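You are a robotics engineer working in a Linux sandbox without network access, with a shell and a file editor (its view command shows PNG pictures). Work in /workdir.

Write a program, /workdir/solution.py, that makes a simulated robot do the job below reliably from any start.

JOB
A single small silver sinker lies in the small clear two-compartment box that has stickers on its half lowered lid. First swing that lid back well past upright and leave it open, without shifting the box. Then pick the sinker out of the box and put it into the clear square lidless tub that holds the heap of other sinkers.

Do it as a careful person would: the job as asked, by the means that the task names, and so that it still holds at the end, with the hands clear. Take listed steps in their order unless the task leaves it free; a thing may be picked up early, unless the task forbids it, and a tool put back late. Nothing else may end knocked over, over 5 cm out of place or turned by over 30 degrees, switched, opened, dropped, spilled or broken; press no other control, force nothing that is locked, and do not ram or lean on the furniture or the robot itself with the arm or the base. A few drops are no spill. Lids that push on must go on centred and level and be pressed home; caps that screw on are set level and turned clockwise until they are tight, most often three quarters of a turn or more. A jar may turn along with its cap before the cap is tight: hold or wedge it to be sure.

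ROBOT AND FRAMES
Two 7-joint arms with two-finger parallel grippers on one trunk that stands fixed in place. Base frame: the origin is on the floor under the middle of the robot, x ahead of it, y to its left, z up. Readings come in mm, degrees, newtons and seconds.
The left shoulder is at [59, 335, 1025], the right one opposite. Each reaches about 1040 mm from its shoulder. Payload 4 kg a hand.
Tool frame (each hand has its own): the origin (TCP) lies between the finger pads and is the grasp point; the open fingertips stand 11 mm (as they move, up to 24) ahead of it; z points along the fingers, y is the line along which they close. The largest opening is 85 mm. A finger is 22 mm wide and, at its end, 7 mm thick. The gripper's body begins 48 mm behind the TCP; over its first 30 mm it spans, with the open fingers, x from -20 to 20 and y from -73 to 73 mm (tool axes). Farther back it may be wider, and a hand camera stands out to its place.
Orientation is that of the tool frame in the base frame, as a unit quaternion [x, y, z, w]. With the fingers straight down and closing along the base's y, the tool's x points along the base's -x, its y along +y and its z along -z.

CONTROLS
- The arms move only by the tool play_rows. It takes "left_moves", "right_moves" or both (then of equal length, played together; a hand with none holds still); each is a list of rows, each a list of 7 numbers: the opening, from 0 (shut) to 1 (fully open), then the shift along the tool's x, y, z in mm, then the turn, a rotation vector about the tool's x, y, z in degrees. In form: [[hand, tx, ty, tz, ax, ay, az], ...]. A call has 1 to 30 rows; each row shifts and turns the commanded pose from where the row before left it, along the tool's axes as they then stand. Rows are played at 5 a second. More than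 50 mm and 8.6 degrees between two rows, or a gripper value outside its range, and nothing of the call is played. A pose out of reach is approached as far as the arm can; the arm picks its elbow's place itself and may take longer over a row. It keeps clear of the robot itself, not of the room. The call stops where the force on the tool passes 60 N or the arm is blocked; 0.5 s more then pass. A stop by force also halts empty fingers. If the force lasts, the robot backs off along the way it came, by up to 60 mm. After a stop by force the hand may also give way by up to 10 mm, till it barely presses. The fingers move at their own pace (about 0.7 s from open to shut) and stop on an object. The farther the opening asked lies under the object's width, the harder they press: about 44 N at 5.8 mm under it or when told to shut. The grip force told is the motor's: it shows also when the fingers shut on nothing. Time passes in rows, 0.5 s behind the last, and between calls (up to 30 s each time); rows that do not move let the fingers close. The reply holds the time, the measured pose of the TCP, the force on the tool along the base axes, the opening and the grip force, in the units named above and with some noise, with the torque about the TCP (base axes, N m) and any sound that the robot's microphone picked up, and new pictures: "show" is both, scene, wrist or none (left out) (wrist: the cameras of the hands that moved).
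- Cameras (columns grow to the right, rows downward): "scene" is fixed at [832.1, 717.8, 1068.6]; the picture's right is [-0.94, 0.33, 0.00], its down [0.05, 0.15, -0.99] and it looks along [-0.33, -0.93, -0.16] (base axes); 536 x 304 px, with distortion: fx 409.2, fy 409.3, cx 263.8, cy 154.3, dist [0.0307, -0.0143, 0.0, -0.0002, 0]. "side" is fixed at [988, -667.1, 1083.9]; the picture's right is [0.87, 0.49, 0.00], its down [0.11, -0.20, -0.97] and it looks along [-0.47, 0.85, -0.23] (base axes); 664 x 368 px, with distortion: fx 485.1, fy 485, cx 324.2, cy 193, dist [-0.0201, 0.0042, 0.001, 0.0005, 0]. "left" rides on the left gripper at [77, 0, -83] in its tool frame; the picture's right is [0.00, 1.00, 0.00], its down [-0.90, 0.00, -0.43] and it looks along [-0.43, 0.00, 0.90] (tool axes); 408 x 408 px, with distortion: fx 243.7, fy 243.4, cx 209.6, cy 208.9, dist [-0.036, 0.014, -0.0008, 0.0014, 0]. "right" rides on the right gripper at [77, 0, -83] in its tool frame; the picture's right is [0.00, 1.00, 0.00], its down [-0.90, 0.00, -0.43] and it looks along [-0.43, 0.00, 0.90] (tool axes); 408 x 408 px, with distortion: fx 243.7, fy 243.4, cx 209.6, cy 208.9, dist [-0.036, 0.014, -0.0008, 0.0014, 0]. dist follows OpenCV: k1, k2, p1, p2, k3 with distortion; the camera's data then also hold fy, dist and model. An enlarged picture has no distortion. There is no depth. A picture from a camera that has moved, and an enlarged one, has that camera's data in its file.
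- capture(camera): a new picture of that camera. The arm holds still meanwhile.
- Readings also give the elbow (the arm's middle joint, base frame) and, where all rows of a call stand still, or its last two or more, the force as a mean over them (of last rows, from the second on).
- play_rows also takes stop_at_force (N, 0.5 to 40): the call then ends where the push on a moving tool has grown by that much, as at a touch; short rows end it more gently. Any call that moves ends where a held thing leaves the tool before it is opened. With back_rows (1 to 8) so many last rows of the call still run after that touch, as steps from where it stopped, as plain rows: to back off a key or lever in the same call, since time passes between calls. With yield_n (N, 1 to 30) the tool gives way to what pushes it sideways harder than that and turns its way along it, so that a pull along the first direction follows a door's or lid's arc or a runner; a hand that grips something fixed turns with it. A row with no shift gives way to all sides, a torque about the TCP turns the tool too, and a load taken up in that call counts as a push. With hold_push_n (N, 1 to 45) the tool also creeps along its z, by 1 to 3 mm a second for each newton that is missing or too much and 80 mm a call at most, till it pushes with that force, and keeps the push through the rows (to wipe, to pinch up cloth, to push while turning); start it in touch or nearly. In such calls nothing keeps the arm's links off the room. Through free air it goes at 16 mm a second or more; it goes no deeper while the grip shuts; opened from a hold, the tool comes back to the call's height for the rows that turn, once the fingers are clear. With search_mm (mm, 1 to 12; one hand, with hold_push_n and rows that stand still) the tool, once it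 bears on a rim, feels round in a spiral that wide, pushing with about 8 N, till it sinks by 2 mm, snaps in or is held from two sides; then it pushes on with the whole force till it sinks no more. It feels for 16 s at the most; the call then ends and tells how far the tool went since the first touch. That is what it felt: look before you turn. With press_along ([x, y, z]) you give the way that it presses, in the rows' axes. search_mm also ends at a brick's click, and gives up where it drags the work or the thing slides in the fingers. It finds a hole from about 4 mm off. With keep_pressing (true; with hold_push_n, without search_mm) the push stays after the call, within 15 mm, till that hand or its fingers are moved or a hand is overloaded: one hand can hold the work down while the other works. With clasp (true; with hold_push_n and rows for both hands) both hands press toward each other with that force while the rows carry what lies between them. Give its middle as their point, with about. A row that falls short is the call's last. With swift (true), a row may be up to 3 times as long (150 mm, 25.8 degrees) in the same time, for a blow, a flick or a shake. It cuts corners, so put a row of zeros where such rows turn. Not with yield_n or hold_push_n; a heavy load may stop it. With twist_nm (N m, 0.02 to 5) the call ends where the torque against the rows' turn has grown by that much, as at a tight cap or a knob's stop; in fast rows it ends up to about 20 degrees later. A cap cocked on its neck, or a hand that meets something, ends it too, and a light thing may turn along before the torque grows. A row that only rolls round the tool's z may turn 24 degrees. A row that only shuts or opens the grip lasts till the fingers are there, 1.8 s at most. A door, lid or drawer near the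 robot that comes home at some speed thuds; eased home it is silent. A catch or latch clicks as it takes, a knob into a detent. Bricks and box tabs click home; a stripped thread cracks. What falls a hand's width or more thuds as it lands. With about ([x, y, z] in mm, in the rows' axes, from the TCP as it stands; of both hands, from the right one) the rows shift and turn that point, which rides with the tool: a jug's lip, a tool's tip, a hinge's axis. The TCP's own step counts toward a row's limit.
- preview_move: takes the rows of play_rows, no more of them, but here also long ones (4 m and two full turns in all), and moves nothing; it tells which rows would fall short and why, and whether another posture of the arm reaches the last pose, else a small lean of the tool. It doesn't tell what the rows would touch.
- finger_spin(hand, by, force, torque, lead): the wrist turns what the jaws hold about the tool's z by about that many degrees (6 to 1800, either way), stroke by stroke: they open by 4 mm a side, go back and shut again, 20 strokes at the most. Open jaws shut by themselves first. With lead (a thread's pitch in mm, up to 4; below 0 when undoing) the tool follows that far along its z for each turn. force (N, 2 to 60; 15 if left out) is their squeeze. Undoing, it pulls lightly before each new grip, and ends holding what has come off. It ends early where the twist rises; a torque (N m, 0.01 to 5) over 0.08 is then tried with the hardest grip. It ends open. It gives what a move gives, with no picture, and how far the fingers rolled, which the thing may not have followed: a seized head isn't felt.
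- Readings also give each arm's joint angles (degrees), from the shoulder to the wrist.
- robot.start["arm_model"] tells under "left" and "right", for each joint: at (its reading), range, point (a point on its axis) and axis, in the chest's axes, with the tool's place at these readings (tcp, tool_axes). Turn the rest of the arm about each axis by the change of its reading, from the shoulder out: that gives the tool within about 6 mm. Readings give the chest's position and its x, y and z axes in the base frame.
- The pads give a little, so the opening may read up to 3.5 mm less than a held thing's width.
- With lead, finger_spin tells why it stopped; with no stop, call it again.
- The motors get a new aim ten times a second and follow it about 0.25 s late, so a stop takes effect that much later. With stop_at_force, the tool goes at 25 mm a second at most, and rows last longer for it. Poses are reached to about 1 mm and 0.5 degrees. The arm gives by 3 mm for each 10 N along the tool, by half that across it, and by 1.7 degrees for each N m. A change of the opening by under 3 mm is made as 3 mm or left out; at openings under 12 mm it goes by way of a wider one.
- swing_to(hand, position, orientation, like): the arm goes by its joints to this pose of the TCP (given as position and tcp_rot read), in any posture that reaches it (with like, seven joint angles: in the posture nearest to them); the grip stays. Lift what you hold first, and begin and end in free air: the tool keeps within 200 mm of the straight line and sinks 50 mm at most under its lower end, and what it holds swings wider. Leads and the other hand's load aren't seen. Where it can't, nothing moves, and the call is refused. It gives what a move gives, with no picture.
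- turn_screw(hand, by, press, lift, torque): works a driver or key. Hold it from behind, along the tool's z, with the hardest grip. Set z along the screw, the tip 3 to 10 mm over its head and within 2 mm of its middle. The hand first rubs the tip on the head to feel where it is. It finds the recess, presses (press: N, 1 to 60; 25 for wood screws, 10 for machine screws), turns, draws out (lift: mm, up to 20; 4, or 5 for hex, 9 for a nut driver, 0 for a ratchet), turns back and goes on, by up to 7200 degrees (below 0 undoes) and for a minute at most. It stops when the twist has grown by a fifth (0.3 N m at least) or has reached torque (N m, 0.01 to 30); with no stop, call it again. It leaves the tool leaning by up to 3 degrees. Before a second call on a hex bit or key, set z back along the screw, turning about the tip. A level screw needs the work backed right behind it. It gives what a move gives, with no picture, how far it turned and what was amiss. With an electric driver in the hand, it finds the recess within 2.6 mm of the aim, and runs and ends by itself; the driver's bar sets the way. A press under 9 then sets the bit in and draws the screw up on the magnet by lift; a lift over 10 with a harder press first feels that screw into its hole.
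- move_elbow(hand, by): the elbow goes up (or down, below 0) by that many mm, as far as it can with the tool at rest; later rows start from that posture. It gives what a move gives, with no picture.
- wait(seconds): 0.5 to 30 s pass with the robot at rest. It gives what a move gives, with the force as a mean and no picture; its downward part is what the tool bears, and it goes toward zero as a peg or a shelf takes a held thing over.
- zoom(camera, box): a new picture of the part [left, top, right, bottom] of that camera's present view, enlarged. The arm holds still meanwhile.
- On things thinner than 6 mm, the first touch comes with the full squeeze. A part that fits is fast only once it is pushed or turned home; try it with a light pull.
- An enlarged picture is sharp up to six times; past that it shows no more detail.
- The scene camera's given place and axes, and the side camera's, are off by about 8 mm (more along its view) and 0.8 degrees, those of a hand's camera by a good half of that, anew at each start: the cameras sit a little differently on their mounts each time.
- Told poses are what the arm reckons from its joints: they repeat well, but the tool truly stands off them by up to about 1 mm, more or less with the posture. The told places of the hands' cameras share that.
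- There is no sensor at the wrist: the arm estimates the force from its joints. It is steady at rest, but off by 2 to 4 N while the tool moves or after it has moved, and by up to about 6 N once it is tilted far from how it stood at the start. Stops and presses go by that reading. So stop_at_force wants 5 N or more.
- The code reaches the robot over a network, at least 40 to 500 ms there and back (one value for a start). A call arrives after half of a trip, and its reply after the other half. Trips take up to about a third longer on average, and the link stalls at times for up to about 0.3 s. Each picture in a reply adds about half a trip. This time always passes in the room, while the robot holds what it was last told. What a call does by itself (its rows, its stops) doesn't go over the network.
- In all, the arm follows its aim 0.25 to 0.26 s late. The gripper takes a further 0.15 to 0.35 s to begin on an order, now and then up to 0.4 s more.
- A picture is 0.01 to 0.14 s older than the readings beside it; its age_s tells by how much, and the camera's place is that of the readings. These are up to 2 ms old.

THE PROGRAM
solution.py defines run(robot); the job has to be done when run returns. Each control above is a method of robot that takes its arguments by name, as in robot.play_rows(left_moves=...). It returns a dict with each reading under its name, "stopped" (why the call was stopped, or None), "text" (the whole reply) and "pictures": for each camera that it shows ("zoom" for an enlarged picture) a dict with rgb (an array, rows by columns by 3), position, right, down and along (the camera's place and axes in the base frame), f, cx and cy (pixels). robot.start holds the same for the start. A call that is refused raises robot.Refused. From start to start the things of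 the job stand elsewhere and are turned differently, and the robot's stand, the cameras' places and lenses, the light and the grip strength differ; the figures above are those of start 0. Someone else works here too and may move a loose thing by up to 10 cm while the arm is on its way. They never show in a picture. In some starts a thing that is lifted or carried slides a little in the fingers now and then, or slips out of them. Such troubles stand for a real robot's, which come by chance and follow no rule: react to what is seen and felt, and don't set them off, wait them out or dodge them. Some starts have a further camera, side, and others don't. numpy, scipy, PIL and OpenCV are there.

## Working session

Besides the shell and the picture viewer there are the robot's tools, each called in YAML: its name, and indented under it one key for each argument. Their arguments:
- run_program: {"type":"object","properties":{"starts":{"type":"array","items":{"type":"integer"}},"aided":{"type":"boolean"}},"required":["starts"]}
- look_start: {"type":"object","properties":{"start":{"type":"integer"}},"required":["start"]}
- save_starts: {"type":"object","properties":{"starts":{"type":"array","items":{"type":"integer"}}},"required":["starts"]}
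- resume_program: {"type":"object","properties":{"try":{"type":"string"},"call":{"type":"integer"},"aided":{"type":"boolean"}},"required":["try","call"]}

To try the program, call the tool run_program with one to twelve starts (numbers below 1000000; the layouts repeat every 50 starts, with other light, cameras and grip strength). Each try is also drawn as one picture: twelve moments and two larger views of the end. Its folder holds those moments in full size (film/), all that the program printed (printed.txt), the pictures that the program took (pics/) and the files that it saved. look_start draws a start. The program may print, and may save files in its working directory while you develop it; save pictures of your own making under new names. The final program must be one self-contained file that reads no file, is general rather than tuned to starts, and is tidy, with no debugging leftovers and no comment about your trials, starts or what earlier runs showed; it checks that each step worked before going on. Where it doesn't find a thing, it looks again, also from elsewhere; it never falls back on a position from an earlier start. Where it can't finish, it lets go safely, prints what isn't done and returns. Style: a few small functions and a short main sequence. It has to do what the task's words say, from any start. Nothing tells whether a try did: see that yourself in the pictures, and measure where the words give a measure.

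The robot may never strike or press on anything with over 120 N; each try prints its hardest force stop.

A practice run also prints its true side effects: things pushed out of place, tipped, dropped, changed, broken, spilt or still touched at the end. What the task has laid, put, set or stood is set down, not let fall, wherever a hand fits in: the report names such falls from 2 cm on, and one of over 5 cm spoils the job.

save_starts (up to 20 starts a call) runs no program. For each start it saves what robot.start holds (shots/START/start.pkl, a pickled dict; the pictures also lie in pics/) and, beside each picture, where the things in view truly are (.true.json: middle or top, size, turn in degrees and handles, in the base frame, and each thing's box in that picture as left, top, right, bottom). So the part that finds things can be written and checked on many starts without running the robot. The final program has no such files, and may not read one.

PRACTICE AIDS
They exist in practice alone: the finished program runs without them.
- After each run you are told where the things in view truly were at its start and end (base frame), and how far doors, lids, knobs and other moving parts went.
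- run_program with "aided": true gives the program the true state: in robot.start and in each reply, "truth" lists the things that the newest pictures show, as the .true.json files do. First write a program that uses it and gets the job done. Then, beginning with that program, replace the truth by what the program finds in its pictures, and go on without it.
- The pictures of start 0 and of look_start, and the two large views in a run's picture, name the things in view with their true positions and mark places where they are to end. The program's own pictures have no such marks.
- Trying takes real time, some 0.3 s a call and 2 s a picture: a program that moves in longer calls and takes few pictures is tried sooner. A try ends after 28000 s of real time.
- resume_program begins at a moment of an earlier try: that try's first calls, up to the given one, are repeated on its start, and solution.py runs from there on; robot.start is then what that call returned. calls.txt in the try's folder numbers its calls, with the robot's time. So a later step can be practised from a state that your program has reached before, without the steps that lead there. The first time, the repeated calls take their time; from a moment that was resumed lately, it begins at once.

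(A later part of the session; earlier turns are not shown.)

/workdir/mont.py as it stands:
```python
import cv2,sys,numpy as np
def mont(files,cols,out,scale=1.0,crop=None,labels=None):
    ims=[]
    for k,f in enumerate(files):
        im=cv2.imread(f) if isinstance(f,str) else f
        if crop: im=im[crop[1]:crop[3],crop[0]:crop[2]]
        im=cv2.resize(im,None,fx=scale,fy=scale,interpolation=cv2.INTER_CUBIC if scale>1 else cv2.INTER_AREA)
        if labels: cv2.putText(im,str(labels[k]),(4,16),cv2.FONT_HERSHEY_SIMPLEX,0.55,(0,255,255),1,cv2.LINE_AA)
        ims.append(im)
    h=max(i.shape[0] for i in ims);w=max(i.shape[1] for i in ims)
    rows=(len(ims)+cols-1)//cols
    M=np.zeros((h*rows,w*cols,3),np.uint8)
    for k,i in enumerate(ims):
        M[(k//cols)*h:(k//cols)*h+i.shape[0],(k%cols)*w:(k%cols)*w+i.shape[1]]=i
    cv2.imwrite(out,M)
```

View /workdir/v/a.png

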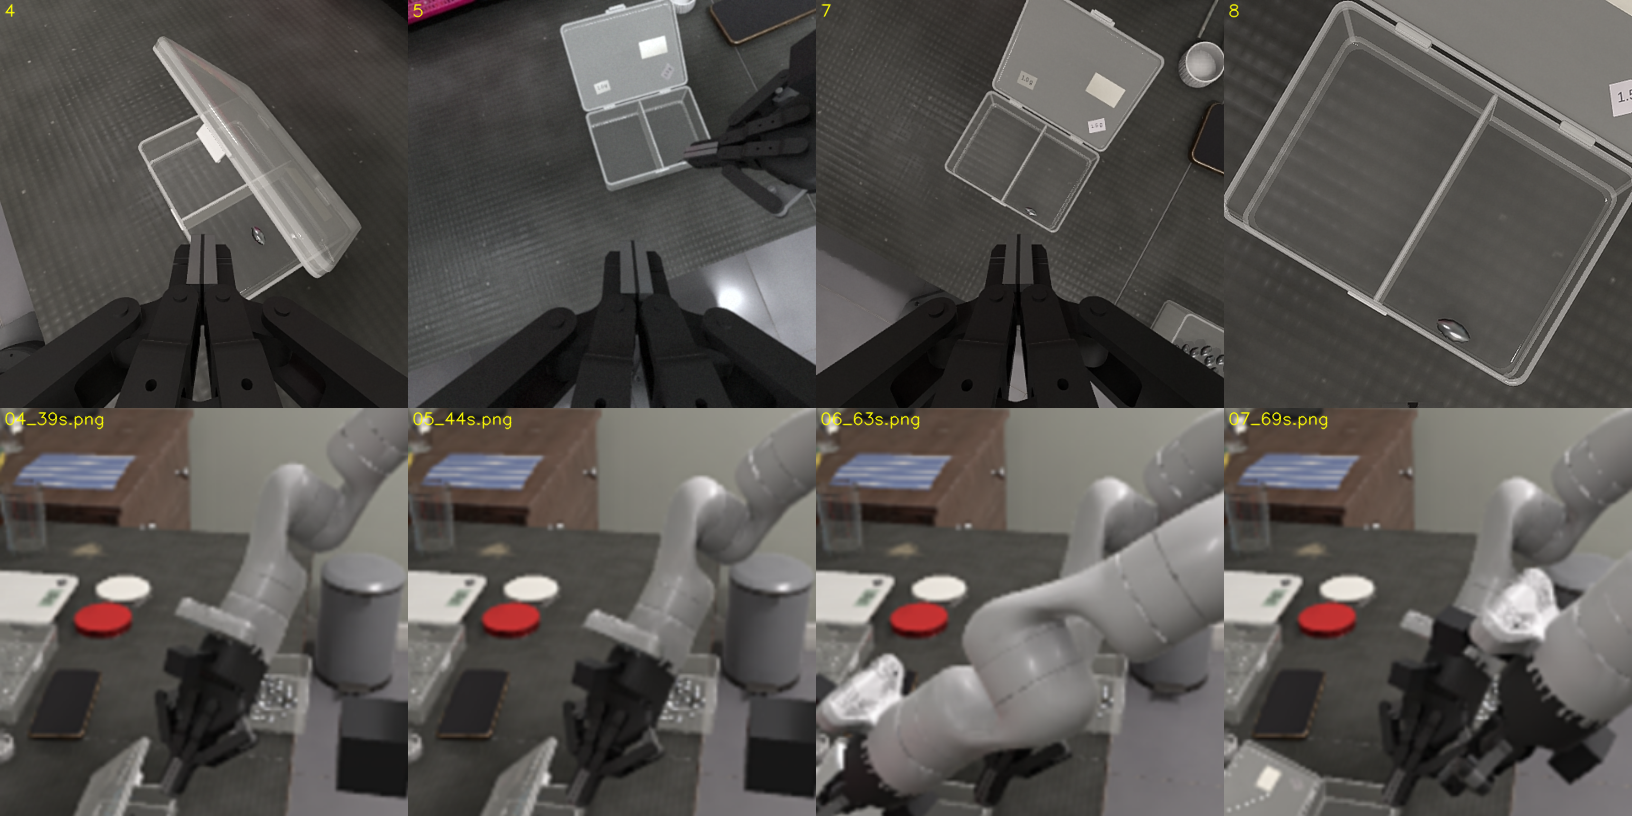

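```bash
cd /workdir; ls; wc -l part1.py part2.py devlog.py; cat part1.py
```

```text
calib2.py
calib_dev.py
dev.py
devlog.py
geo.py
mont.py
part1.py
part2.py
pics
runs
short.sh
shots
show.py
solution.py
start0
summ.py
t_dbg.py
t_find.py
t_sight.py
t_sk.py
t_sk2.py
t_still.py
v
vlog.py
  337 part1.py
  422 part2.py
   57 devlog.py
  816 total
"""Swing the sorting box's lid open, then move its one sinker into the tub of sinkers.

Lengths are in mm and angles in degrees. Everything is found with the hand cameras.
"""
from collections import namedtuple

import cv2
import numpy as np
from scipy.ndimage import distance_transform_edt, map_coordinates, maximum_filter
from scipy.optimize import minimize
from scipy.spatial.transform import Rotation

SHOULDER = np.array([59.0, 335.0, 1025.0])  # the left one
POSTURE = [-10, 25, -45, 80, 20, 85, 145]  # either arm's joints at work, the elbow up
ARM = 724.0          # from shoulder to wrist, the elbow still a little bent
HAND = 333.5         # from wrist to fingertips
TIP = 24.0           # from the TCP to the shut fingertips
HALF_PAD = 11.0      # half a finger's width
FINGER = 13.5        # a finger's thickness, with its back
FULL_GAP = 85.0

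TABLE = 760.0        # a usual table's height: where the search begins, measured from there on
FLOOR = 3.0          # thickness of the box's and the tub's bottom
BOX = np.array([44.0, 62.0, 30.0])  # half sizes of the rim, and its height
TUB = np.array([61.0, 61.0, 37.0])
DIVIDER = -1.5       # across the box; the box's x runs from its clasp to its hinge
HINGE = np.array([47.0, 0.0, BOX[2]])
LID = 91.0           # from the hinge to the lid's free edge
SINKER = np.array([7.0, 3.5])  # half its length and its radius
UP = np.array([0.0, 0.0, 1.0])

OPEN = 160.0         # how far the lid is swung
CARRY = TUB[2] + 9   # how high over the table the sinker is carried
CLOSE = 240.0        # the camera's distance for measuring
SURE, MAYBE = 0.4, 0.15  # qualities of a sighting: to rely on, and worth a closer look
ALIKE = 0.5          # likeness of a thing that is where it was expected
PLAIN, FAINT = 0.42, 0.24  # scores of a sinker that is plain to see, and of a possible one


class Failed(Exception):
    """A step that could not be done."""


class Slipped(Failed):
    """The sinker left the fingers before it was set down."""


class Pose(namedtuple("Pose", "x y z yaw lid", defaults=[0.0])):
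    """A thing's place: the middle of its foot, its turn and, for the box, the lid's angle."""

    def at(self, points=(0.0, 0.0, 0.0)):
        """Points of the thing's own frame, in the base frame."""
        c, s = cos_sin(self.yaw)
        return np.asarray(points, float) @ np.array([[c, s, 0], [-s, c, 0], [0, 0, 1]]) + self[:3]

    def covers(self, point, half):
        """Whether a point lies over the rectangle with these half sizes."""
        c, s = cos_sin(self.yaw)
        return bool(np.all(np.abs(np.array([[c, s], [-s, c]]) @ (point - self.at())[:2]) < half))


def cos_sin(angle):
    return np.cos(np.radians(angle)), np.sin(np.radians(angle))


def unit(vectors):
    return vectors / np.linalg.norm(vectors, axis=-1, keepdims=True)


def polish(score, start, steps):
    """Climb to the nearest peak of score; steps gives each variable's scale."""
    simplex = np.vstack([np.zeros(len(start)), np.eye(len(start))])
    best = minimize(lambda d: -score(start + d * steps), simplex[0], method="Nelder-Mead",
                    options={"initial_simplex": simplex, "xatol": 0.02, "fatol": 1e-4})
    return start + best.x * steps


# ---------------------------------------------------------------- pictures

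class View:
    """A picture, as log brightness, with the axes and the place of its camera."""

    def __init__(self, picture, axes, place):
        self.picture, self.axes, self.place = picture, axes, place
        self.image = np.log(picture["rgb"].mean(2, dtype=np.float32) + 10)
        self.hidden = np.zeros_like(self.image)

    def hide(self, outline):
        """Leave the part of the picture within these points out of all that is measured."""
        cv2.fillPoly(self.hidden, [np.int32(np.column_stack(self.pixels(outline)))], np.nan)

    def pixels(self, points):
        seen = (points - self.place) @ self.axes
        x, y = (seen[..., i] / np.maximum(seen[..., 2], 1.0) for i in (0, 1))
        k1, k2, p1, p2, _ = self.picture.get("dist", np.zeros(5))
        r = np.minimum(x * x + y * y, 4.0)
        k = 1 + r * (k1 + r * k2)
        x, y = x * k + 2 * p1 * x * y + p2 * (r + 2 * x * x), y * k + 2 * p2 * x * y + p1 * (r + 2 * y * y)
        f = self.picture["f"]
        return f * x + self.picture["cx"], self.picture.get("fy", f) * y + self.picture["cy"]

    def pixel_size(self, point):
        return np.linalg.norm(point - self.place) / self.picture["f"]

    def blurred(self, mm, point):
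        """The picture smoothed over that many mm at that point."""
        return cv2.GaussianBlur(self.image, (0, 0), max(0.6, mm / self.pixel_size(point))) + self.hidden

    def sample(self, image, points):
        """The image's values at these points, NaN where they can't be seen."""
        u, v = self.pixels(points)
        return map_coordinates(image, [v, u], order=1, cval=np.nan)

    def plan(self, middle, half, mm):
        """The level square round middle as seen from above: its points and its image."""
        steps = np.arange(-half, half + mm / 2, mm)
        points = middle + np.stack(np.meshgrid(steps, steps, [0.0], indexing="ij"), -1)[:, :, 0]
        return points, self.sample(self.blurred(0.4 * mm, middle), points)


def pad_edges(gap):
    """Points on the finger pads' sharp edges in the tool frame, and ways to their bright sides."""
    y = gap / 2
    end = TIP + 0.2 - 57.15 + np.sqrt(57.15 ** 2 - (y - 5) ** 2)  # the fingers swing on links
    edges = [((-11, y, end - 34), (-11, y, end - 7), (-1, 0, 0)),
             ((-6, y, end), (6, y, end), (0, 0, 1)),
             ((11, y + 1.4, end - 34), (11, y + 1.4, end - 7), (0, 1, 0)),
             ((11, y + 6.4, end - 34), (11, y + 6.4, end - 14), (0, -1, 0)),
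             ((11, y + 2.8, end - 37.6), (11, y + 5.2, end - 37.6), (0, 0, 1))]
    return np.concatenate([np.linspace([a, n], [b, n], 10) * [1, side, 1]
                           for a, b, n in edges for side in (1, -1)]).transpose(1, 0, 2)


def finger_outline(gap):
    """What the gripper hides from its camera, as an outline in the tool frame."""
    y = gap / 2
    half = [(0.72 * y - 0.5, -18), (0.72 * y - 0.5, -2), (y - 0.7, TIP + 1), (y + FINGER + 2, TIP + 1),
            (y + FINGER + 2, -15), (y + 36, -15), (110, -50), (110, -70)]
    return np.array([(HALF_PAD, y, z) for y, z in half] + [(HALF_PAD, -y, z) for y, z in half[::-1]])


def true_mount(view, gap):
    """Where the camera really sits, from its own fingers in a view given in the tool frame."""
    points, bright = pad_edges(gap)
    image = view.blurred(0.3, points.mean(0))

    def sharpness(shift, width):
        edge = points - np.asarray(shift)[..., None, :]
        step = view.sample(image, edge + width * bright) - view.sample(image, edge - width * bright)
        return np.tanh(np.nan_to_num(step) / 0.6).mean(-1)

    shifts = np.mgrid[-15:15.1:1.5, -15:15.1:1.5, -18:18.1:1.5].reshape(3, -1).T
    shift = polish(lambda s: sharpness(s, 0.7), shifts[sharpness(shifts, 1.5).argmax()], 0.7)
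    return view.place + shift, sharpness(shift, 0.7)


# ---------------------------------------------------------------- the box and the tub

def rectangle(half_x, half_y, z, corner=7.0):
    """The four sides of a level rectangle, without its rounded corners."""
    x, y = half_x - corner, half_y - corner
    return [[(s * half_x, -y, z), (s * half_x, y, z)] for s in (-1, 1)] + \
           [[(-x, s * half_y, z), (x, s * half_y, z)] for s in (-1, 1)]


def on_lid(angle, radius, y, lift=0.0):
    """A point of the lid in the box's frame; lift is toward the lid's outside."""
    c, s = cos_sin(angle)
    return HINGE + [lift * s - radius * c, y, lift * c + radius * s]


def tray_panels(half_x, half_y, height):
    """A clear tray as panels with their opacities: its bottom, its walls and its rim."""
    ring = np.array([(-1, -1, 0), (-1, 1, 0), (1, 1, 0), (1, -1, 0)])
    foot = ring * [half_x, half_y, 0]
    outer, inner = (ring * [half_x + d, half_y + d, 0] + height * UP for d in (1.2, -1.2))
    return [(foot, 0.15)] + [([a[i - 1], a[i], b[i], b[i - 1]], opacity) for i in range(4)
                             for a, b, opacity in ((foot, outer, 0.15), (inner, outer, 0.5))]


def box_panels(angle):
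    """The box with its divider, and its lid, skirt and clasp at that angle."""
    x, y, z = BOX
    lid = [(3, -y), (3, y), (LID, y), (LID, -y)]
    return tray_panels(*BOX) + [
        ([(-x, DIVIDER, 0), (x, DIVIDER, 0), (x, DIVIDER, z), (-x, DIVIDER, z)], 0.15),
        ([(-x, DIVIDER - 1, z), (x, DIVIDER - 1, z), (x, DIVIDER + 1, z), (-x, DIVIDER + 1, z)], 0.5),
        ([on_lid(angle, *corner, 6) for corner in lid], 0.4),
        ([on_lid(angle, LID + 1, *corner) for corner in ((-11, -7), (11, -7), (11, 2), (-11, 2))], 0.9),
    ] + [([on_lid(angle, *lid[j], lift) for j, lift in ((i - 1, 0), (i, 0), (i, 6), (i - 1, 6))], 0.45)
         for i in range(4)]


def box_lines(back):
    """The front rim, and the side rims and the divider as far back as the lid leaves them free."""
    return rectangle(*BOX)[:1] + [[(-37, y, BOX[2]), (back, y, BOX[2])] for y in (-BOX[1], DIVIDER, BOX[1])]


Model = namedtuple("Model", "name rims turn lid_angles")
HALF_SHUT_BOX = Model("box with the half lowered lid", box_lines(10), 360, range(24, 72, 3))
OPEN_BOX = Model("opened box", box_lines(37), 360, range(24, 185, 3))
SINKER_TUB = Model("tub of sinkers", rectangle(*TUB), 90, ())


def line_contrast(view, image, lines):
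    """For points along each line, how much brighter they are than both of its sides."""
    points = np.linspace(lines[:, 0], lines[:, 1], 16, axis=1)
    across = unit(np.cross((lines[:, 1] - lines[:, 0])[:, None], points - view.place))
    across *= max(3.0, 2.5 * view.pixel_size(points.mean((0, 1))))
    middle, a, b = view.sample(image, np.stack([points, points + across, points - across]))
    return np.tanh((middle - 0.75 * np.maximum(a, b) - 0.25 * np.minimum(a, b)) / 0.25)


def all_there(contrast):
    """A score that is high only if each of the lines shows."""
    return np.exp(np.log(np.maximum(contrast, 0) + 0.05).mean(0))


def rim_guesses(view, model, table, count=6, mm=2.0):
    """The likeliest poses of a model's rims, sought at all places and turns in the view."""
    rims = np.array(model.rims, float)
    distance = (table - view.place[2]) / view.axes[2, 2]
    middle = view.place + distance * (view.axes[:, 2] - 0.3 * view.axes[:, 1])
    points, plan = view.plan(np.r_[middle[:2], table + rims[0, 0, 2]], mm * round(distance / mm), mm)
    size, guesses = plan.shape, []
    for yaw in range(0, model.turn, 3):
        turn = cv2.getRotationMatrix2D(((size[0] - 1) / 2,) * 2, -yaw, 1)
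        turned = cv2.warpAffine(plan, turn, size, borderValue=np.nan)
        ridges = [np.tanh(np.nan_to_num(turned - np.maximum(np.roll(turned, 2, i), np.roll(turned, -2, i))) / 0.2)
                  for i in (0, 1)]
        strips = []
        for a, b in rims[:, :, :2] / mm:
            length = np.abs(b - a).astype(int) + 1
            strip = cv2.blur(ridges[length.argmin()], tuple(length[::-1].tolist()))
            strips.append(np.roll(maximum_filter(strip, 2), -np.rint((a + b) / 2).astype(int), (0, 1)))
        score = all_there(np.array(strips))
        peak = np.array(np.unravel_index(score.argmax(), size))
        spot = Pose(*middle[:2], table, yaw).at(np.r_[(peak - (size[0] - 1) / 2) * mm, 0])
        guesses.append((score.max(), Pose(*spot, yaw)))
    kept = []
    for _, pose in sorted(guesses, reverse=True):
        if all(np.hypot(pose.x - k.x, pose.y - k.y) > 12 or 15 < abs(pose.yaw - k.yaw) < model.turn - 15 for k in kept):
            kept.append(pose)
    return kept[:count]


def fit_rims(view, model, guess):
    """Refine a guess on the rims; gives how well they show, and the pose."""
    image, ray = view.blurred(0.7, guess.at()), guess.at(BOX[2] * UP) - view.place

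    def moved(change):  # the height changes along the line of sight
        return Pose(*guess.at() + [*change[:2], 0] + change[2] * ray / ray[2], guess.yaw + change[3])

    def shown(*changes):
        lines = np.concatenate([moved(change).at(model.rims) for change in changes])
        return np.nan_to_num(line_contrast(view, image, lines)).mean(1).reshape(len(changes), -1)

    changes = np.mgrid[-4.5:5:1.5, -4.5:5:1.5, -10:11:5, -2:3:2].reshape(4, -1).T
    best = polish(lambda c: shown(c).mean() - (c[2] / 40) ** 2, changes[shown(*changes).mean(1).argmax()], 1.0)
    return all_there(shown(best)[0]), moved(best)


def likeness(view, pose, drawings, half=170, mm=2.0):
    """For each list of panels, how well its drawing correlates with the view."""
    middle = pose.at(BOX[2] * UP)
    _, plan = view.plan(middle, half, mm)
    seen, table = np.isfinite(plan), np.nanpercentile(plan, 35)
    plan = np.fmax(plan, table)  # dark things, such as fingers, count as bare table

    def detail(image):
        return cv2.GaussianBlur(image, (0, 0), 0.8) - cv2.GaussianBlur(image, (0, 0), 4)

    scores, plan = [], detail(plan)
    for panels in drawings:
        clear = np.ones_like(plan)
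        for corners, opacity in panels:
            rays = pose.at(corners) - view.place
            spots = view.place + rays * (middle[2] - view.place[2]) / np.minimum(rays[:, 2:], -10)
            cover = np.zeros(plan.shape, np.uint8)
            cv2.fillConvexPoly(cover, np.int32(((spots - middle)[:, 1::-1] + half) / mm * 16 + 0.5), 255, cv2.LINE_8, 4)
            clear *= 1 - cover * np.float32(opacity / 255)
        near = seen & (cv2.blur(clear, (7, 7)) < 0.999)
        a, b = detail(1 - clear)[near], plan[near]
        scores.append(float(a @ b / (np.linalg.norm(a) * np.linalg.norm(b) + 1e-9)))
    return scores


def glitter(view, tub):
    """How much fine detail the tub's floor shows: the mark of its heap."""
    _, plan = view.plan(tub.at((FLOOR + SINKER[1]) * UP), 24, 1.0)
    detail = np.abs(plan - cv2.blur(plan, (9, 9)))
    return float(np.median(np.nan_to_num(detail)))


def judge(view, model, guess):
    """Fit a model near a guess; gives how well its rims show, its likeness and its pose."""
    rims, pose = fit_rims(view, model, guess)
    if not model.lid_angles:
        return rims, likeness(view, pose, [tray_panels(*TUB)])[0], pose
    like, angle = max(zip(likeness(view, pose, map(box_panels, model.lid_angles)), model.lid_angles))
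    return rims, like, pose._replace(lid=angle)


def sight(view, model, table):
    """The best match for a model anywhere in the view: its quality and its pose."""
    matches = [(0.0, Pose(0, 0, table, 0))]
    for guess in rim_guesses(view, model, table):
        rims, like, pose = judge(view, model, guess)
        if model.lid_angles or glitter(view, pose) > 0.012:
            matches.append((rims * like, pose._replace(yaw=(pose.yaw + 180) % 360 - 180)))
    return max(matches)


# ---------------------------------------------------------------- the sinker

def oval_band(yaw, inner, outer, mm):
    """A filter for the mean between two ovals, each that much larger than the sinker."""
    (x, y), (c, s) = np.mgrid[-20:21, -20:21] * mm, cos_sin(yaw)
    small, large = (np.hypot((c * x + s * y) / a, (c * y - s * x) / b) < 1 for a, b in SINKER + [[inner], [outer]])
    return np.float32((large & ~small) / np.sum(large & ~small))


def sinker_spots(view, middle, half, mm=0.5):
    """Shiny ovals with a dark outline within half mm of a point on a surface, the best first."""
    points, plan = view.plan(middle + SINKER[1] * UP, half + 12, mm)
    seen = np.isfinite(plan)
    plan = np.nan_to_num(plan[tuple(distance_transform_edt(~seen, return_distances=False, return_indices=True))])
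    odd = np.float32(plan - cv2.medianBlur(np.uint8(plan * 45), 41) / 45)
    marks, dark = np.tanh((odd / 0.2) ** 2), np.tanh(maximum_filter(np.maximum(-odd, 0), 2) / 0.15)
    yaws, scores = np.arange(0, 180, 10), []
    for yaw in yaws:
        body, outline, round_it = (np.abs(cv2.filter2D(image, -1, oval_band(yaw, *band, mm))) for image, band in (
            (marks * seen, (-3.4, -0.5)), (dark * seen, (-0.7, 0.0)), (np.maximum(marks, dark), (1.0, 2.5))))
        scores.append(np.sqrt(body * outline) - round_it)
    best, yaw = np.max(scores, 0), yaws[np.argmax(scores, 0)]
    peaks = (best == maximum_filter(best, 21)) & (np.abs(points - middle)[..., :2].max(-1) <= half) & (best > FAINT)
    return sorted(((best[i, j], Pose(*points[i, j, :2], middle[2], yaw[i, j])) for i, j in np.argwhere(peaks)), reverse=True)
```

```bash
cd /workdir; cat part2.py; cat devlog.py; cat short.sh; cat summ.py; cat vlog.py
```

```text
# ---------------------------------------------------------------- the hands

def tool_axes(azimuth, tilt):
    """Fingers down and tilted toward the azimuth, the jaws level, the camera on the upper side."""
    return Rotation.from_euler("ZYX", [azimuth, -tilt, 180], degrees=True).as_matrix()


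def tip_over(point, azimuth, tilt):
    """Where the middle of the fingertips is when their lowest edge is at this point."""
    return point + tool_axes(azimuth, tilt) @ [HALF_PAD, 0, 0]


class Hand:
    """One arm. Its poses are given as the middle of the fingertips, an azimuth and a tilt."""

    def __init__(self, robot, name):
        self.robot, self.name, self.side = robot, name, 1 if name == "left" else -1
        self.shoulder = SHOULDER * [1, self.side, 1]
        self.opening, self.holding = FULL_GAP, None  # holding: where the held sinker was taken from
        self.read(robot.start)
        self.wide = robot.start["pictures"][name]
        self.camera_axes = self.axes.T @ np.column_stack([self.wide[k] for k in ("right", "down", "along")])
        self.camera_place = self.axes.T @ (self.wide["position"] - self.tcp)

    def read(self, reply):
        self.axes = Rotation.from_quat(reply[self.name + "_tcp_rot"]).as_matrix()
        self.tcp = np.array(reply[self.name + "_position"], float)
        self.tip = self.tcp + TIP * self.axes[:, 2]
        self.edge = self.tip - HALF_PAD * self.axes[:, 0]
        self.gap = reply[self.name + "_finger_gap"]
        self.tilt = np.degrees(np.arctan2(self.axes[2, 0], -self.axes[2, 2]))
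        middle = -40 * self.side  # of the azimuths that the wrist can roll through
        self.azimuth = (np.degrees(np.arctan2(self.axes[0, 1], -self.axes[1, 1])) - middle + 180) % 360 - 180 + middle
        if self.holding and self.gap < SINKER[1]:
            self.holding = None
            raise Slipped("the sinker slipped from the fingers")

    def play(self, rows, **options):
        reply = self.robot.play_rows(**{self.name + "_moves": [[self.opening / FULL_GAP, *row] for row in rows]}, **options)
        self.read(reply)
        if reply["stopped"] and self.holding:
            self.read(self.robot.wait(seconds=1.0))  # emptied fingers shut meanwhile
        return reply["stopped"]

    def follow(self, poses, step=30.0, **options):
        """Pass through poses (x, y, z, azimuth, tilt) in straight lines; gives why it stopped, if it did."""
        rows, tcp, axes, last = [], self.tcp, self.axes, np.r_[self.tip, self.azimuth, self.tilt]
        for pose in poses:
            count = int(max(np.linalg.norm((pose - last)[:3]) / step, np.linalg.norm((pose - last)[3:]) / 7)) + 1
            for between in np.linspace(last, pose, count + 1)[1:]:
                turned = tool_axes(*between[3:])
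                shifted = between[:3] - TIP * turned[:, 2]
                rows.append(np.r_[axes.T @ (shifted - tcp), Rotation.from_matrix(axes.T @ turned).as_rotvec(True)].tolist())
                tcp, axes = shifted, turned
            last = pose
        for first in range(0, len(rows), 30):
            stopped = self.play(rows[first:first + 30], **options)
            if stopped:
                return stopped
        return None

    def go(self, tip, azimuth=None, tilt=None, step=30.0):
        """Move through free air."""
        pose = np.r_[tip, self.azimuth if azimuth is None else azimuth, self.tilt if tilt is None else tilt]
        stopped = self.follow([pose], step)
        if stopped and "held thing" in stopped:
            stopped = self.follow([pose], step)
        if stopped or np.linalg.norm(self.tip - tip) > 12:
            raise Failed(f"the {self.name} hand could not get to {np.round(tip)}")

    def swing(self, tip, azimuth, tilt):
        """Go to a pose high over the table and into the working posture, whatever the arm's posture was."""
        axes = tool_axes(azimuth, tilt)
        self.read(self.robot.swing_to(hand=self.name, position=(tip - TIP * axes[:, 2]).tolist(),
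                                      orientation=Rotation.from_matrix(axes).as_quat().tolist(), like=POSTURE))

    def lower(self, tip, beyond=0.0):
        """Sink to a place, at last straight down and if asked beyond it; gives whether a touch ended that."""
        for force in (5, 8, 11):  # a light touch on the way can be the force reading's own drift
            above = 0.6 * max(self.tip[2] - tip[2], 0)
            way = [np.r_[tip + height * UP, self.azimuth, self.tilt] for height in (above, -beyond)]
            touched = self.follow(way, 1.5 if beyond else 5, stop_at_force=force)
            if not touched or self.tip[2] < tip[2] + 2:
                break
        return bool(touched)

    def feel_down(self, tip):
        """Sink until the fingers touch something; gives whether they did at about this place."""
        return self.lower(tip, 8) and abs(self.tip[2] - tip[2]) < 5

    def ease_off(self):
        """Lift the fingers by a hair from what they touch, so that they don't drag it as they shut."""
        touch = self.tip[2]
        for _ in range(6):
            if self.tip[2] < touch + 0.3:
                self.go(self.tip + 0.3 * UP)

    def grip(self, opening):
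        self.opening = opening
        self.play([[0.0] * 6] * 2)

    def let_go(self):
        self.holding = None
        self.grip(20)

    def reaches(self, tip, azimuth, tilt):
        return np.linalg.norm(tip - HAND * tool_axes(azimuth, tilt)[:, 2] - self.shoulder) < ARM

    def least_tilt(self, tip, azimuth, least=0):
        return next((t for t in range(least, 70) if self.reaches(tip, azimuth, t)), 70)

    def can_grip(self, point):
        return self.least_tilt(point, self.bearing(point)) < 45 and point[0] > 400

    def bearing(self, point):
        return np.degrees(np.arctan2(*(point - self.shoulder)[1::-1]))

    def view(self, picture):
        view = View(picture, self.axes @ self.camera_axes, self.tcp + self.axes @ self.camera_place)
        view.hide(self.tcp + finger_outline(self.gap) @ self.axes.T)
        return view

    def look(self, point=None, half=0.0):
        """A new view; with a point, an enlarged one of that many mm round it."""
        self.read(self.robot.wait(seconds=0.5))
        if point is None:
            return self.view(self.robot.capture(camera=self.name)["pictures"][self.name])
        wide, size = self.view(self.wide), np.array(self.wide["rgb"].shape[1::-1])
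        reach = int(np.clip(half / wide.pixel_size(point), size.min() / 10, size.min() / 2))
        middle = np.clip(wide.pixels(point), reach, size - reach).astype(int)
        box = np.r_[middle - reach, middle + reach].tolist()
        return self.view(self.robot.zoom(camera=self.name, box=box)["pictures"]["zoom"])

    def face(self, point, distance, azimuth=None, tilt=25):
        """Bring the camera to that distance from the point, which then shows clear of the fingers."""
        azimuth = self.bearing(point) if azimuth is None else azimuth
        offset = self.camera_place + distance * self.camera_axes @ unit(np.array([0, -0.2, 1])) - [0, 0, TIP]
        while tilt < 60 and not self.reaches(point - tool_axes(azimuth, tilt) @ offset, azimuth, tilt):
            tilt += 2
        self.go(point - tool_axes(azimuth, tilt) @ offset, azimuth, tilt)

    def calibrate(self, view):
        """Correct the camera's place on the hand from a view of the fingers; gives whether that worked."""
        place, sharpness = true_mount(View(view.picture, self.camera_axes, self.camera_place), self.gap)
        if sharpness > 0.45:
            self.camera_place = place
        return sharpness > 0.45

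    def rise(self, height):
        if self.edge[2] < height:
            tip = self.tip + (height - self.edge[2]) * UP
            self.go(tip, tilt=max(self.tilt, self.least_tilt(tip, self.azimuth)), step=10)

    def park(self):
        self.go(self.shoulder + [420, 0, 0], 0, 25)


# ---------------------------------------------------------------- looking for things

def survey(hands):
    """Calibrate both cameras and get a first sight of the box and the tub."""
    best = {model.name: (0.0, None) for model in (HALF_SHUT_BOX, SINKER_TUB)}
    calibrated = set()
    for x, y in ((540, 180), (640, 150), (450, 150), (560, 400)):
        for hand in hands:
            hand.swing([x, hand.side * y, TABLE + 270], 0, 35)
            view = hand.look()
            if hand not in calibrated and hand.calibrate(view):
                calibrated.add(hand)
            for model in (HALF_SHUT_BOX, SINKER_TUB):
                match = sight(hand.view(view.picture), model, TABLE)
                best[model.name] = max(best[model.name], match, key=lambda m: m[0])
        if len(calibrated) == len(hands) and all(quality > SURE for quality, _ in best.values()):
            break
    if len(calibrated) < len(hands):
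        raise Failed("a hand camera does not show its fingers")
    for name, (quality, _) in best.items():
        if quality < MAYBE:
            raise Failed(f"the {name} was not found")
    return [pose for _, pose in best.values()]


def find(hand, model, last):
    """Measure a thing from close by where it was last seen; if it isn't there, look round for it."""
    for dx, dy, distance in ((0, 0, CLOSE), (0, 0, 380), (-120, 0, 380), (0, 150, 380), (0, -150, 380), (120, 0, 380)):
        pose = last._replace(x=last.x + dx, y=last.y + dy)
        for _ in range(3):
            hand.face(pose.at(BOX[2] * UP), distance)
            looked_at, (quality, pose) = pose, sight(hand.look(), model, last.z)
            if quality < MAYBE:
                break
            if quality > SURE and distance == CLOSE and np.linalg.norm(pose.at() - looked_at.at()) < 25:
                return pose
            distance = CLOSE
    raise Failed(f"the {model.name} was not found again")


def still_there(hand, model, pose):
    """The thing's pose as the hand sees it now, or None if it isn't where it was."""
    _, like, now = judge(hand.look(), model, pose)
    return now if like > ALIKE and np.linalg.norm(now.at() - pose.at()) < 8 else None


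def sinker_near(hand, point, half, possible=lambda point: True):
    """The likeliest sinker within half mm of a point on a surface: its score and its pose, or None."""
    spots = sinker_spots(hand.look(point, half + 16), point, half)
    return next((spot for spot in spots if possible(spot[1].at())), (0.0, None))


def find_sinker(hand, box, tub, last):
    """Look in the box from several sides, and over the table round where the sinker last was."""
    def in_box(point):
        return box.covers(point, BOX[:2] - 2)

    def on_table(point):
        return not in_box(point) and not tub.covers(point, TUB[:2] - 3) and hand.can_grip(point)

    def box_look(turn):
        return box.at(FLOOR * UP), hand.bearing(box.at()) + turn, 2 * turn, in_box

    shifts = sorted(np.mgrid[-180:181:90, -180:181:90].reshape(2, -1).T, key=np.linalg.norm)
    tiles = [(np.r_[last[:2] + shift, box.z], None, 0, on_table) for shift in shifts[:21]]
    best = (0.0, None)
    for point, azimuth, _, possible in [box_look(0)] + tiles[:9] + [box_look(-35), box_look(35)] + tiles[9:]:
        if best[0] < PLAIN and hand.can_grip(point):
            hand.face(point, CLOSE + 20, azimuth)
            best = max(best, sinker_near(hand, point, 66, possible), key=lambda spot: spot[0])
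    return best[1]


# ---------------------------------------------------------------- the lid

def hold_box(hand, box):
    """Press the box down by its front rim, from the side; gives its pose."""
    hand.grip(0)
    for _ in range(4):
        box = find(hand, HALF_SHUT_BOX, box)
        azimuth, spot = box.yaw - hand.side * 60, box.at([-BOX[0], hand.side * 35, BOX[2]])
        hand.go(tip_over(spot + 70 * UP, azimuth, 45) - 30 * tool_axes(azimuth, 45)[:, 2], azimuth, 45)
        seen = still_there(hand, HALF_SHUT_BOX, box)
        if seen:
            tip = tip_over(seen.at([-BOX[0], hand.side * 35, BOX[2]]), azimuth, 45)
            hand.go(tip + 12 * UP, azimuth, 45)
            if still_there(hand, HALF_SHUT_BOX, seen) and hand.feel_down(tip):
                seen = seen._replace(z=hand.edge[2] - BOX[2])
                hand.go(hand.tip - 4 * UP)
                return seen
        hand.rise(box.z + 130)
    raise Failed("the box could not be held down")


def swing_lid(hand, box):
    """Put the shut fingertips under the lid, beside its clasp, and lead it back; gives the box's pose."""
    azimuth = box.yaw - hand.side * 20
    tilt = hand.least_tilt(box.at(on_lid(OPEN, 74, hand.side * 30)), azimuth, 45)
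    corners = np.array([(x, y, 0) for x in (-HALF_PAD, HALF_PAD) for y in (-7, 7)]) @ tool_axes(azimuth, tilt).T

    def under(angle, radius, lift):
        spot, outside = (box.at(on_lid(angle, radius, hand.side * 30, h)) for h in (lift, lift + 1))
        return np.r_[spot - (corners @ (outside - spot)).max() * (outside - spot), azimuth, tilt]

    hand.grip(0)
    viewpoint = box.at([-110, hand.side * 70, 160])
    hand.go(viewpoint, azimuth, tilt)
    for force in (15, 25, 40):
        start = under(box.lid, LID + 30, -12)
        hand.go(start[:3], azimuth, tilt)
        arc = [under(box.lid, 74, -12)] + [under(a, 74, 4) for a in np.arange(box.lid, OPEN + 1, 4)]
        hand.follow(arc, stop_at_force=force)
        hand.go(hand.tip + 60 * unit(UP - hand.axes[:, 2]))
        hand.go(viewpoint, azimuth, 35)
        box = still_there(hand, OPEN_BOX, box) or box
        if box.lid > OPEN - 25:
            return box
    raise Failed("the lid could not be swung back")


def open_lid(holder, opener, box):
    opener.park()
    box = hold_box(holder, box)
    box = swing_lid(opener, box)
    holder.rise(box.z + 90)
    opener.park()
    return box


# ---------------------------------------------------------------- the sinker's way

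def wall_points(box, tub):
    """Points all over the walls, the divider and the lid that the fingers must keep off."""
    def fence(pose, lines):
        tops = np.concatenate([np.linspace(a, b, 42) for a, b in lines])
        return pose.at(np.concatenate([tops * [1, 1, k] for k in np.linspace(0.15, 1, 7)]))

    divider = [(-BOX[0], DIVIDER, BOX[2]), (BOX[0], DIVIDER, BOX[2])]
    lid = [on_lid(box.lid, r, y) for r in np.linspace(0, LID, 16) for y in np.linspace(-BOX[1], BOX[1], 22)]
    return np.concatenate([fence(box, rectangle(*BOX, 0) + [divider]), fence(tub, rectangle(*TUB, 0)), box.at(lid)])


Grasp = namedtuple("Grasp", "azimuth tilt opening offset")


def plan_grasp(hand, sinker, walls):
    """The hand's pose that tilts least and keeps off the walls; offset leads from sinker to fingertips."""
    options = []
    for azimuth in range(-90, 91, 10):
        tilt = hand.least_tilt(sinker.at(50 * UP), azimuth)
        axes, (c, s) = tool_axes(azimuth, tilt), cos_sin(tilt)
        skew = cos_sin(sinker.yaw - azimuth)
        opening = 2 * np.hypot(SINKER[0] * skew[1], SINKER[1] * skew[0]) + 10
        lead = np.clip((SINKER[1] * c - 2.6) / max(s, 0.01), 1, 8)  # keeps the sinker within the tilted pads
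        for aside in (0, -2.5, 2.5):
            offset = tip_over(np.r_[-lead * np.array(cos_sin(azimuth)), 0], azimuth, tilt) + aside * axes[:, 1]
            x, y, z = ((walls - sinker.at() - offset) @ axes).T
            knuckle = np.maximum(-z - 36, 0)
            room = np.max([np.abs(x) - HALF_PAD - np.minimum(knuckle, 9),
                           np.abs(y) - opening / 2 - FINGER - 2 * knuckle, z], 0).min() - 1.5
            cost = tilt + 6 * max(0, 4 - room) + 30 * skew[1] ** 2 + abs(aside) + 0.01 * abs(azimuth + hand.side * 40)
            options.append((cost, room, Grasp(azimuth, tilt, opening, offset)))
    _, room, grasp = min(options, key=lambda option: option[0])
    if room < -3 or grasp.tilt > 45:
        raise Failed("there is no room to grip the sinker where it lies")
    return grasp


def pick(hand, sinker, walls):
    """One try to grip the sinker, with the fingertips on its ground, and to lift it; gives whether it is held."""
    grasp, carry = plan_grasp(hand, sinker, walls), sinker.z + CARRY - FLOOR
    hand.grip(grasp.opening)
    hand.go(sinker.at((CARRY + 2) * UP) + grasp.offset, grasp.azimuth, grasp.tilt)
    _, sinker = sinker_near(hand, sinker.at(), 7)
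    if sinker and not hand.lower(sinker.at(8 * UP) + grasp.offset):
        _, sinker = sinker_near(hand, sinker.at(), 4)
        if sinker and hand.feel_down(sinker.at() + grasp.offset):
            hand.ease_off()
            hand.grip(0)
            if 5 < hand.gap < 2 * SINKER[0] + 2:
                hand.holding = (hand.tip, hand.azimuth, hand.tilt)
            else:
                hand.grip(grasp.opening)
    hand.rise(carry)
    return hand.holding is not None


def deliver(hand, tub):
    """Carry the sinker low to the tub's middle and set it down on the heap."""
    for _ in range(4):
        azimuth, over = hand.bearing(tub.at()), tub.at(CARRY * UP)
        tilt = hand.least_tilt(over + 20 * UP, azimuth, 20)
        hand.go(tip_over(over, azimuth, tilt), azimuth, tilt, step=15)
        seen = still_there(hand, SINKER_TUB, tub)
        if seen:
            heap = seen.at((FLOOR + 2 * SINKER[1] + 2) * UP)
            hand.lower(tip_over(heap, azimuth, tilt))
            if hand.edge[2] < heap[2] + 8 and still_there(hand, SINKER_TUB, seen):
                hand.let_go()
                return
            hand.rise(over[2])
        tub = find(hand, SINKER_TUB, tub)
    raise Failed("the sinker could not be set down in the tub")


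def move_sinker(hand, box, tub):
    """Bring the sinker into the tub, picking it up again if it slips on the way."""
    lost_at = None
    for _ in range(7):
        hand.rise(box.z + 90)
        tub, box = find(hand, SINKER_TUB, tub), find(hand, OPEN_BOX, box)
        sinker = find_sinker(hand, box, tub, box.at() if lost_at is None else lost_at)
        if not sinker and lost_at is not None and tub.covers(lost_at, TUB[:2] + 20):
            return
        if not sinker:
            raise Failed("the sinker was not found")
        try:
            if pick(hand, sinker, wall_points(box, tub)):
                return deliver(hand, tub)
        except Slipped:
            lost_at = hand.tip
            if tub.covers(lost_at, TUB[:2] - 20) and still_there(hand, SINKER_TUB, tub):
                return
    raise Failed("the sinker could not be picked up")


def check_end(hand, box):
    hand.rise(box.z + 90)
    hand.grip(0)
    if hand.gap > SINKER[1]:
        raise Failed("something is still between the fingers")
    if find(hand, OPEN_BOX, box).lid < OPEN - 35:
        raise Failed("the lid has not stayed open")


def withdraw(hand):
    """Put a sinker that is still held back where it came from, and take the hand away."""
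    if hand.holding:
        tip, azimuth, tilt = hand.holding
        hand.go(tip + 2 * CARRY * UP, azimuth, tilt)
        hand.lower(tip)
        hand.let_go()
    hand.rise(TABLE + 130)
    hand.park()


def run(robot):
    hands = Hand(robot, "left"), Hand(robot, "right")
    try:
        box, tub = survey(hands)
        picker, opener = sorted(hands, key=lambda hand: max(
            np.linalg.norm(thing.at() - hand.shoulder) for thing in (box, tub)))
        box = open_lid(picker, opener, box)
        move_sinker(picker, box, tub)
        check_end(picker, box)
        print("Done: the lid is open and the sinker is in the tub.")
    except (Failed, robot.Refused) as why:
        print("Not done:", why)
    for hand in hands:
        try:
            withdraw(hand)
        except (Failed, robot.Refused) as why:
            print(f"The {hand.name} hand is not clear:", why)


# ======== development logging
import pickle as _pk
np.set_printoptions(suppress=True, precision=1, linewidth=200)
_LOG = []; _T = {}; _S = {}
_NAMES = {'labelled sorting box lid': 'lid', 'labelled sorting box': 'box', 'spare sinker': 'sinker', 'sinker tub': 'tub'}
class _Spy:
    def __init__(s, robot): s._r = robot; s.start = robot.start; s.Refused = robot.Refused
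    def __getattr__(s, k):
        f = getattr(s._r, k)
        def g(**kw):
            r = f(**kw)
            if 'time' in r: _S['t'] = r['time']
            for h in ('left', 'right'):
                if h + '_joint angles' in r: _S.setdefault(h, []).append(r[h + '_joint angles'])
            if r.get('pictures') and 'truth' in r:
                _T.clear(); _T.update({_NAMES[t['name']]: t for t in r['truth'] if t['name'] in _NAMES})
            if r.get('stopped'): print('      stop:', r['stopped'][:90], r.get('time'))
            return r
        return g
def _tr():
    return ' '.join('%s%s/%s' % (k, [int(x) for x in t['centre']], t.get('now', t.get('yaw'))) for k, t in _T.items())
def _fmt(o):
    if isinstance(o, Grasp): return 'Grasp(%d,%d,%.1f,%s)' % o
    if isinstance(o, Pose): return str(np.array(o))
    if isinstance(o, (tuple, list)): return '(' + ', '.join(map(_fmt, o)) + ')'
    if isinstance(o, (float, np.floating)): return '%.2f' % o
    return str(o)
import sys as _sys
_look = Hand.look
def _look2(self, *a):
    v = _look(self, *a)
    fr = _sys._getframe(1); tag = fr.f_code.co_name + '<' + fr.f_back.f_code.co_name + '<' + fr.f_back.f_back.f_code.co_name
    tag = '<'.join(x for x in tag.split('<') if x != '_w')
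    _LOG.append(dict(tag=tag, side=self.name, pic=v.picture, axes=self.axes, tcp=self.tcp, cam_axes=self.camera_axes, cam_place=self.camera_place, gap=self.gap, truth=dict(_T), args=a))
    print('  #%d %s %s t=%s edge %s az %.0f tilt %.0f gap %.1f | %s' % (len(_LOG) - 1, self.name[0], tag, _S.get('t'), self.edge, self.azimuth, self.tilt, self.gap, _tr()))
    return v
Hand.look = _look2
def _wrap(name, show=lambda a, r: _fmt(r), cond=lambda: True, owner=None):
    f = getattr(owner, name) if owner else globals()[name]
    def _w(*a, **k):
        r = f(*a, **k)
        if _sys._getframe(1).f_code.co_name != 'sight': print('     ', name, show(a, r))
        return r
    if owner: setattr(owner, name, _w)
    else: globals()[name] = _w
_wrap('sight', lambda a, r: a[1].name[:6] + ' ' + _fmt(r)); _wrap('judge'); _wrap('true_mount'); _wrap('plan_grasp')
_wrap('sinker_spots', lambda a, r: _fmt(r[:3])); _wrap('pick'); _wrap('feel_down', lambda a, r: '%s off %s at %s' % (r, a[0].tip - a[1], a[0].edge), owner=Hand)
_wrap('grip', lambda a, r: 'to %.1f gap %.1f edge %s' % (a[1], a[0].gap, a[0].edge), owner=Hand)
_run = run
_wrap('ease_off', lambda a, r: a[0].edge, owner=Hand)
def run(robot):
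    try: _run(_Spy(robot))
    finally: _pk.dump(_LOG, open('log.pkl', 'wb'))
    for h in ('left', 'right'): print('joints', h, np.min(_S[h][1:], 0), np.max(_S[h][1:], 0))
    print(' ' * 3000)
#!/bin/bash
grep -v '^\s*$' runs/$1/printed.txt | sed -e 's/lid\[[^]]*\]/lid/' -e 's/still_there/st/' -e 's/sinker_near/sn/' -e 's/move_sinker/ms/' -e 's/stopped in row//' -e 's/the force on the tool changed by as much as was asked/touch/' | cut -c1-210
import sys,glob,re,os
for r in [r for a in sys.argv[1:] for r in sorted(glob.glob('runs/'+a),key=lambda s:(s[:8],int(s.split('start')[1])))]:
    t=open(r+'/printed.txt').read()
    looks=re.findall(r'#\d+ (\w) (\S+)',t)
    def span(k):
        p=[tuple(map(int,m)) for m in re.findall(k+r'\[(-?\d+), (-?\d+), (-?\d+)\]',t)]
        return max((max(abs(a-b) for a,b in zip(q,p[0])) for q in p),default=-1)
    print(r[5:],'looks',len(looks),'picker',looks[-1][0],'boxmove',span(' box'),'tubmove',span('tub'),'gaps',re.findall(r'grip to 0.0 gap ([1-9]\S*)',t),re.findall(r'Grasp\((\S+?,\S+?),',t),'slip' if 'held thing' in t else '',re.findall(r'^(Done|Not done.*|The .* hand.*|Traceback)',t,re.M))
import pickle,sys,cv2,numpy as np
from mont import mont
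def load(run): return pickle.load(open(f'runs/{run}/log.pkl','rb'))
def view(e,G):
    v=G['View'](e['pic'], e['axes']@e['cam_axes'], e['tcp']+e['axes']@e['cam_place'])
    v.hide(e['tcp']+G['finger_outline'](e['gap'])@e['axes'].T); return v
if __name__=='__main__':
    L=load(sys.argv[1]); idx=[int(x) for x in sys.argv[2].split(',')] if len(sys.argv)>2 and sys.argv[2]!='all' else range(len(L))
    cols=int(sys.argv[3]) if len(sys.argv)>3 else 4
    sz=int(sys.argv[4]) if len(sys.argv)>4 else 408
    ims=[cv2.resize(np.ascontiguousarray(L[i]['pic']['rgb'][...,::-1]),(sz,sz),interpolation=cv2.INTER_AREA) for i in idx]
    mont(ims,cols,'v/a.png',1.0,labels=['%d %s'%(i,L[i]['tag'][:28]) for i in idx])
```

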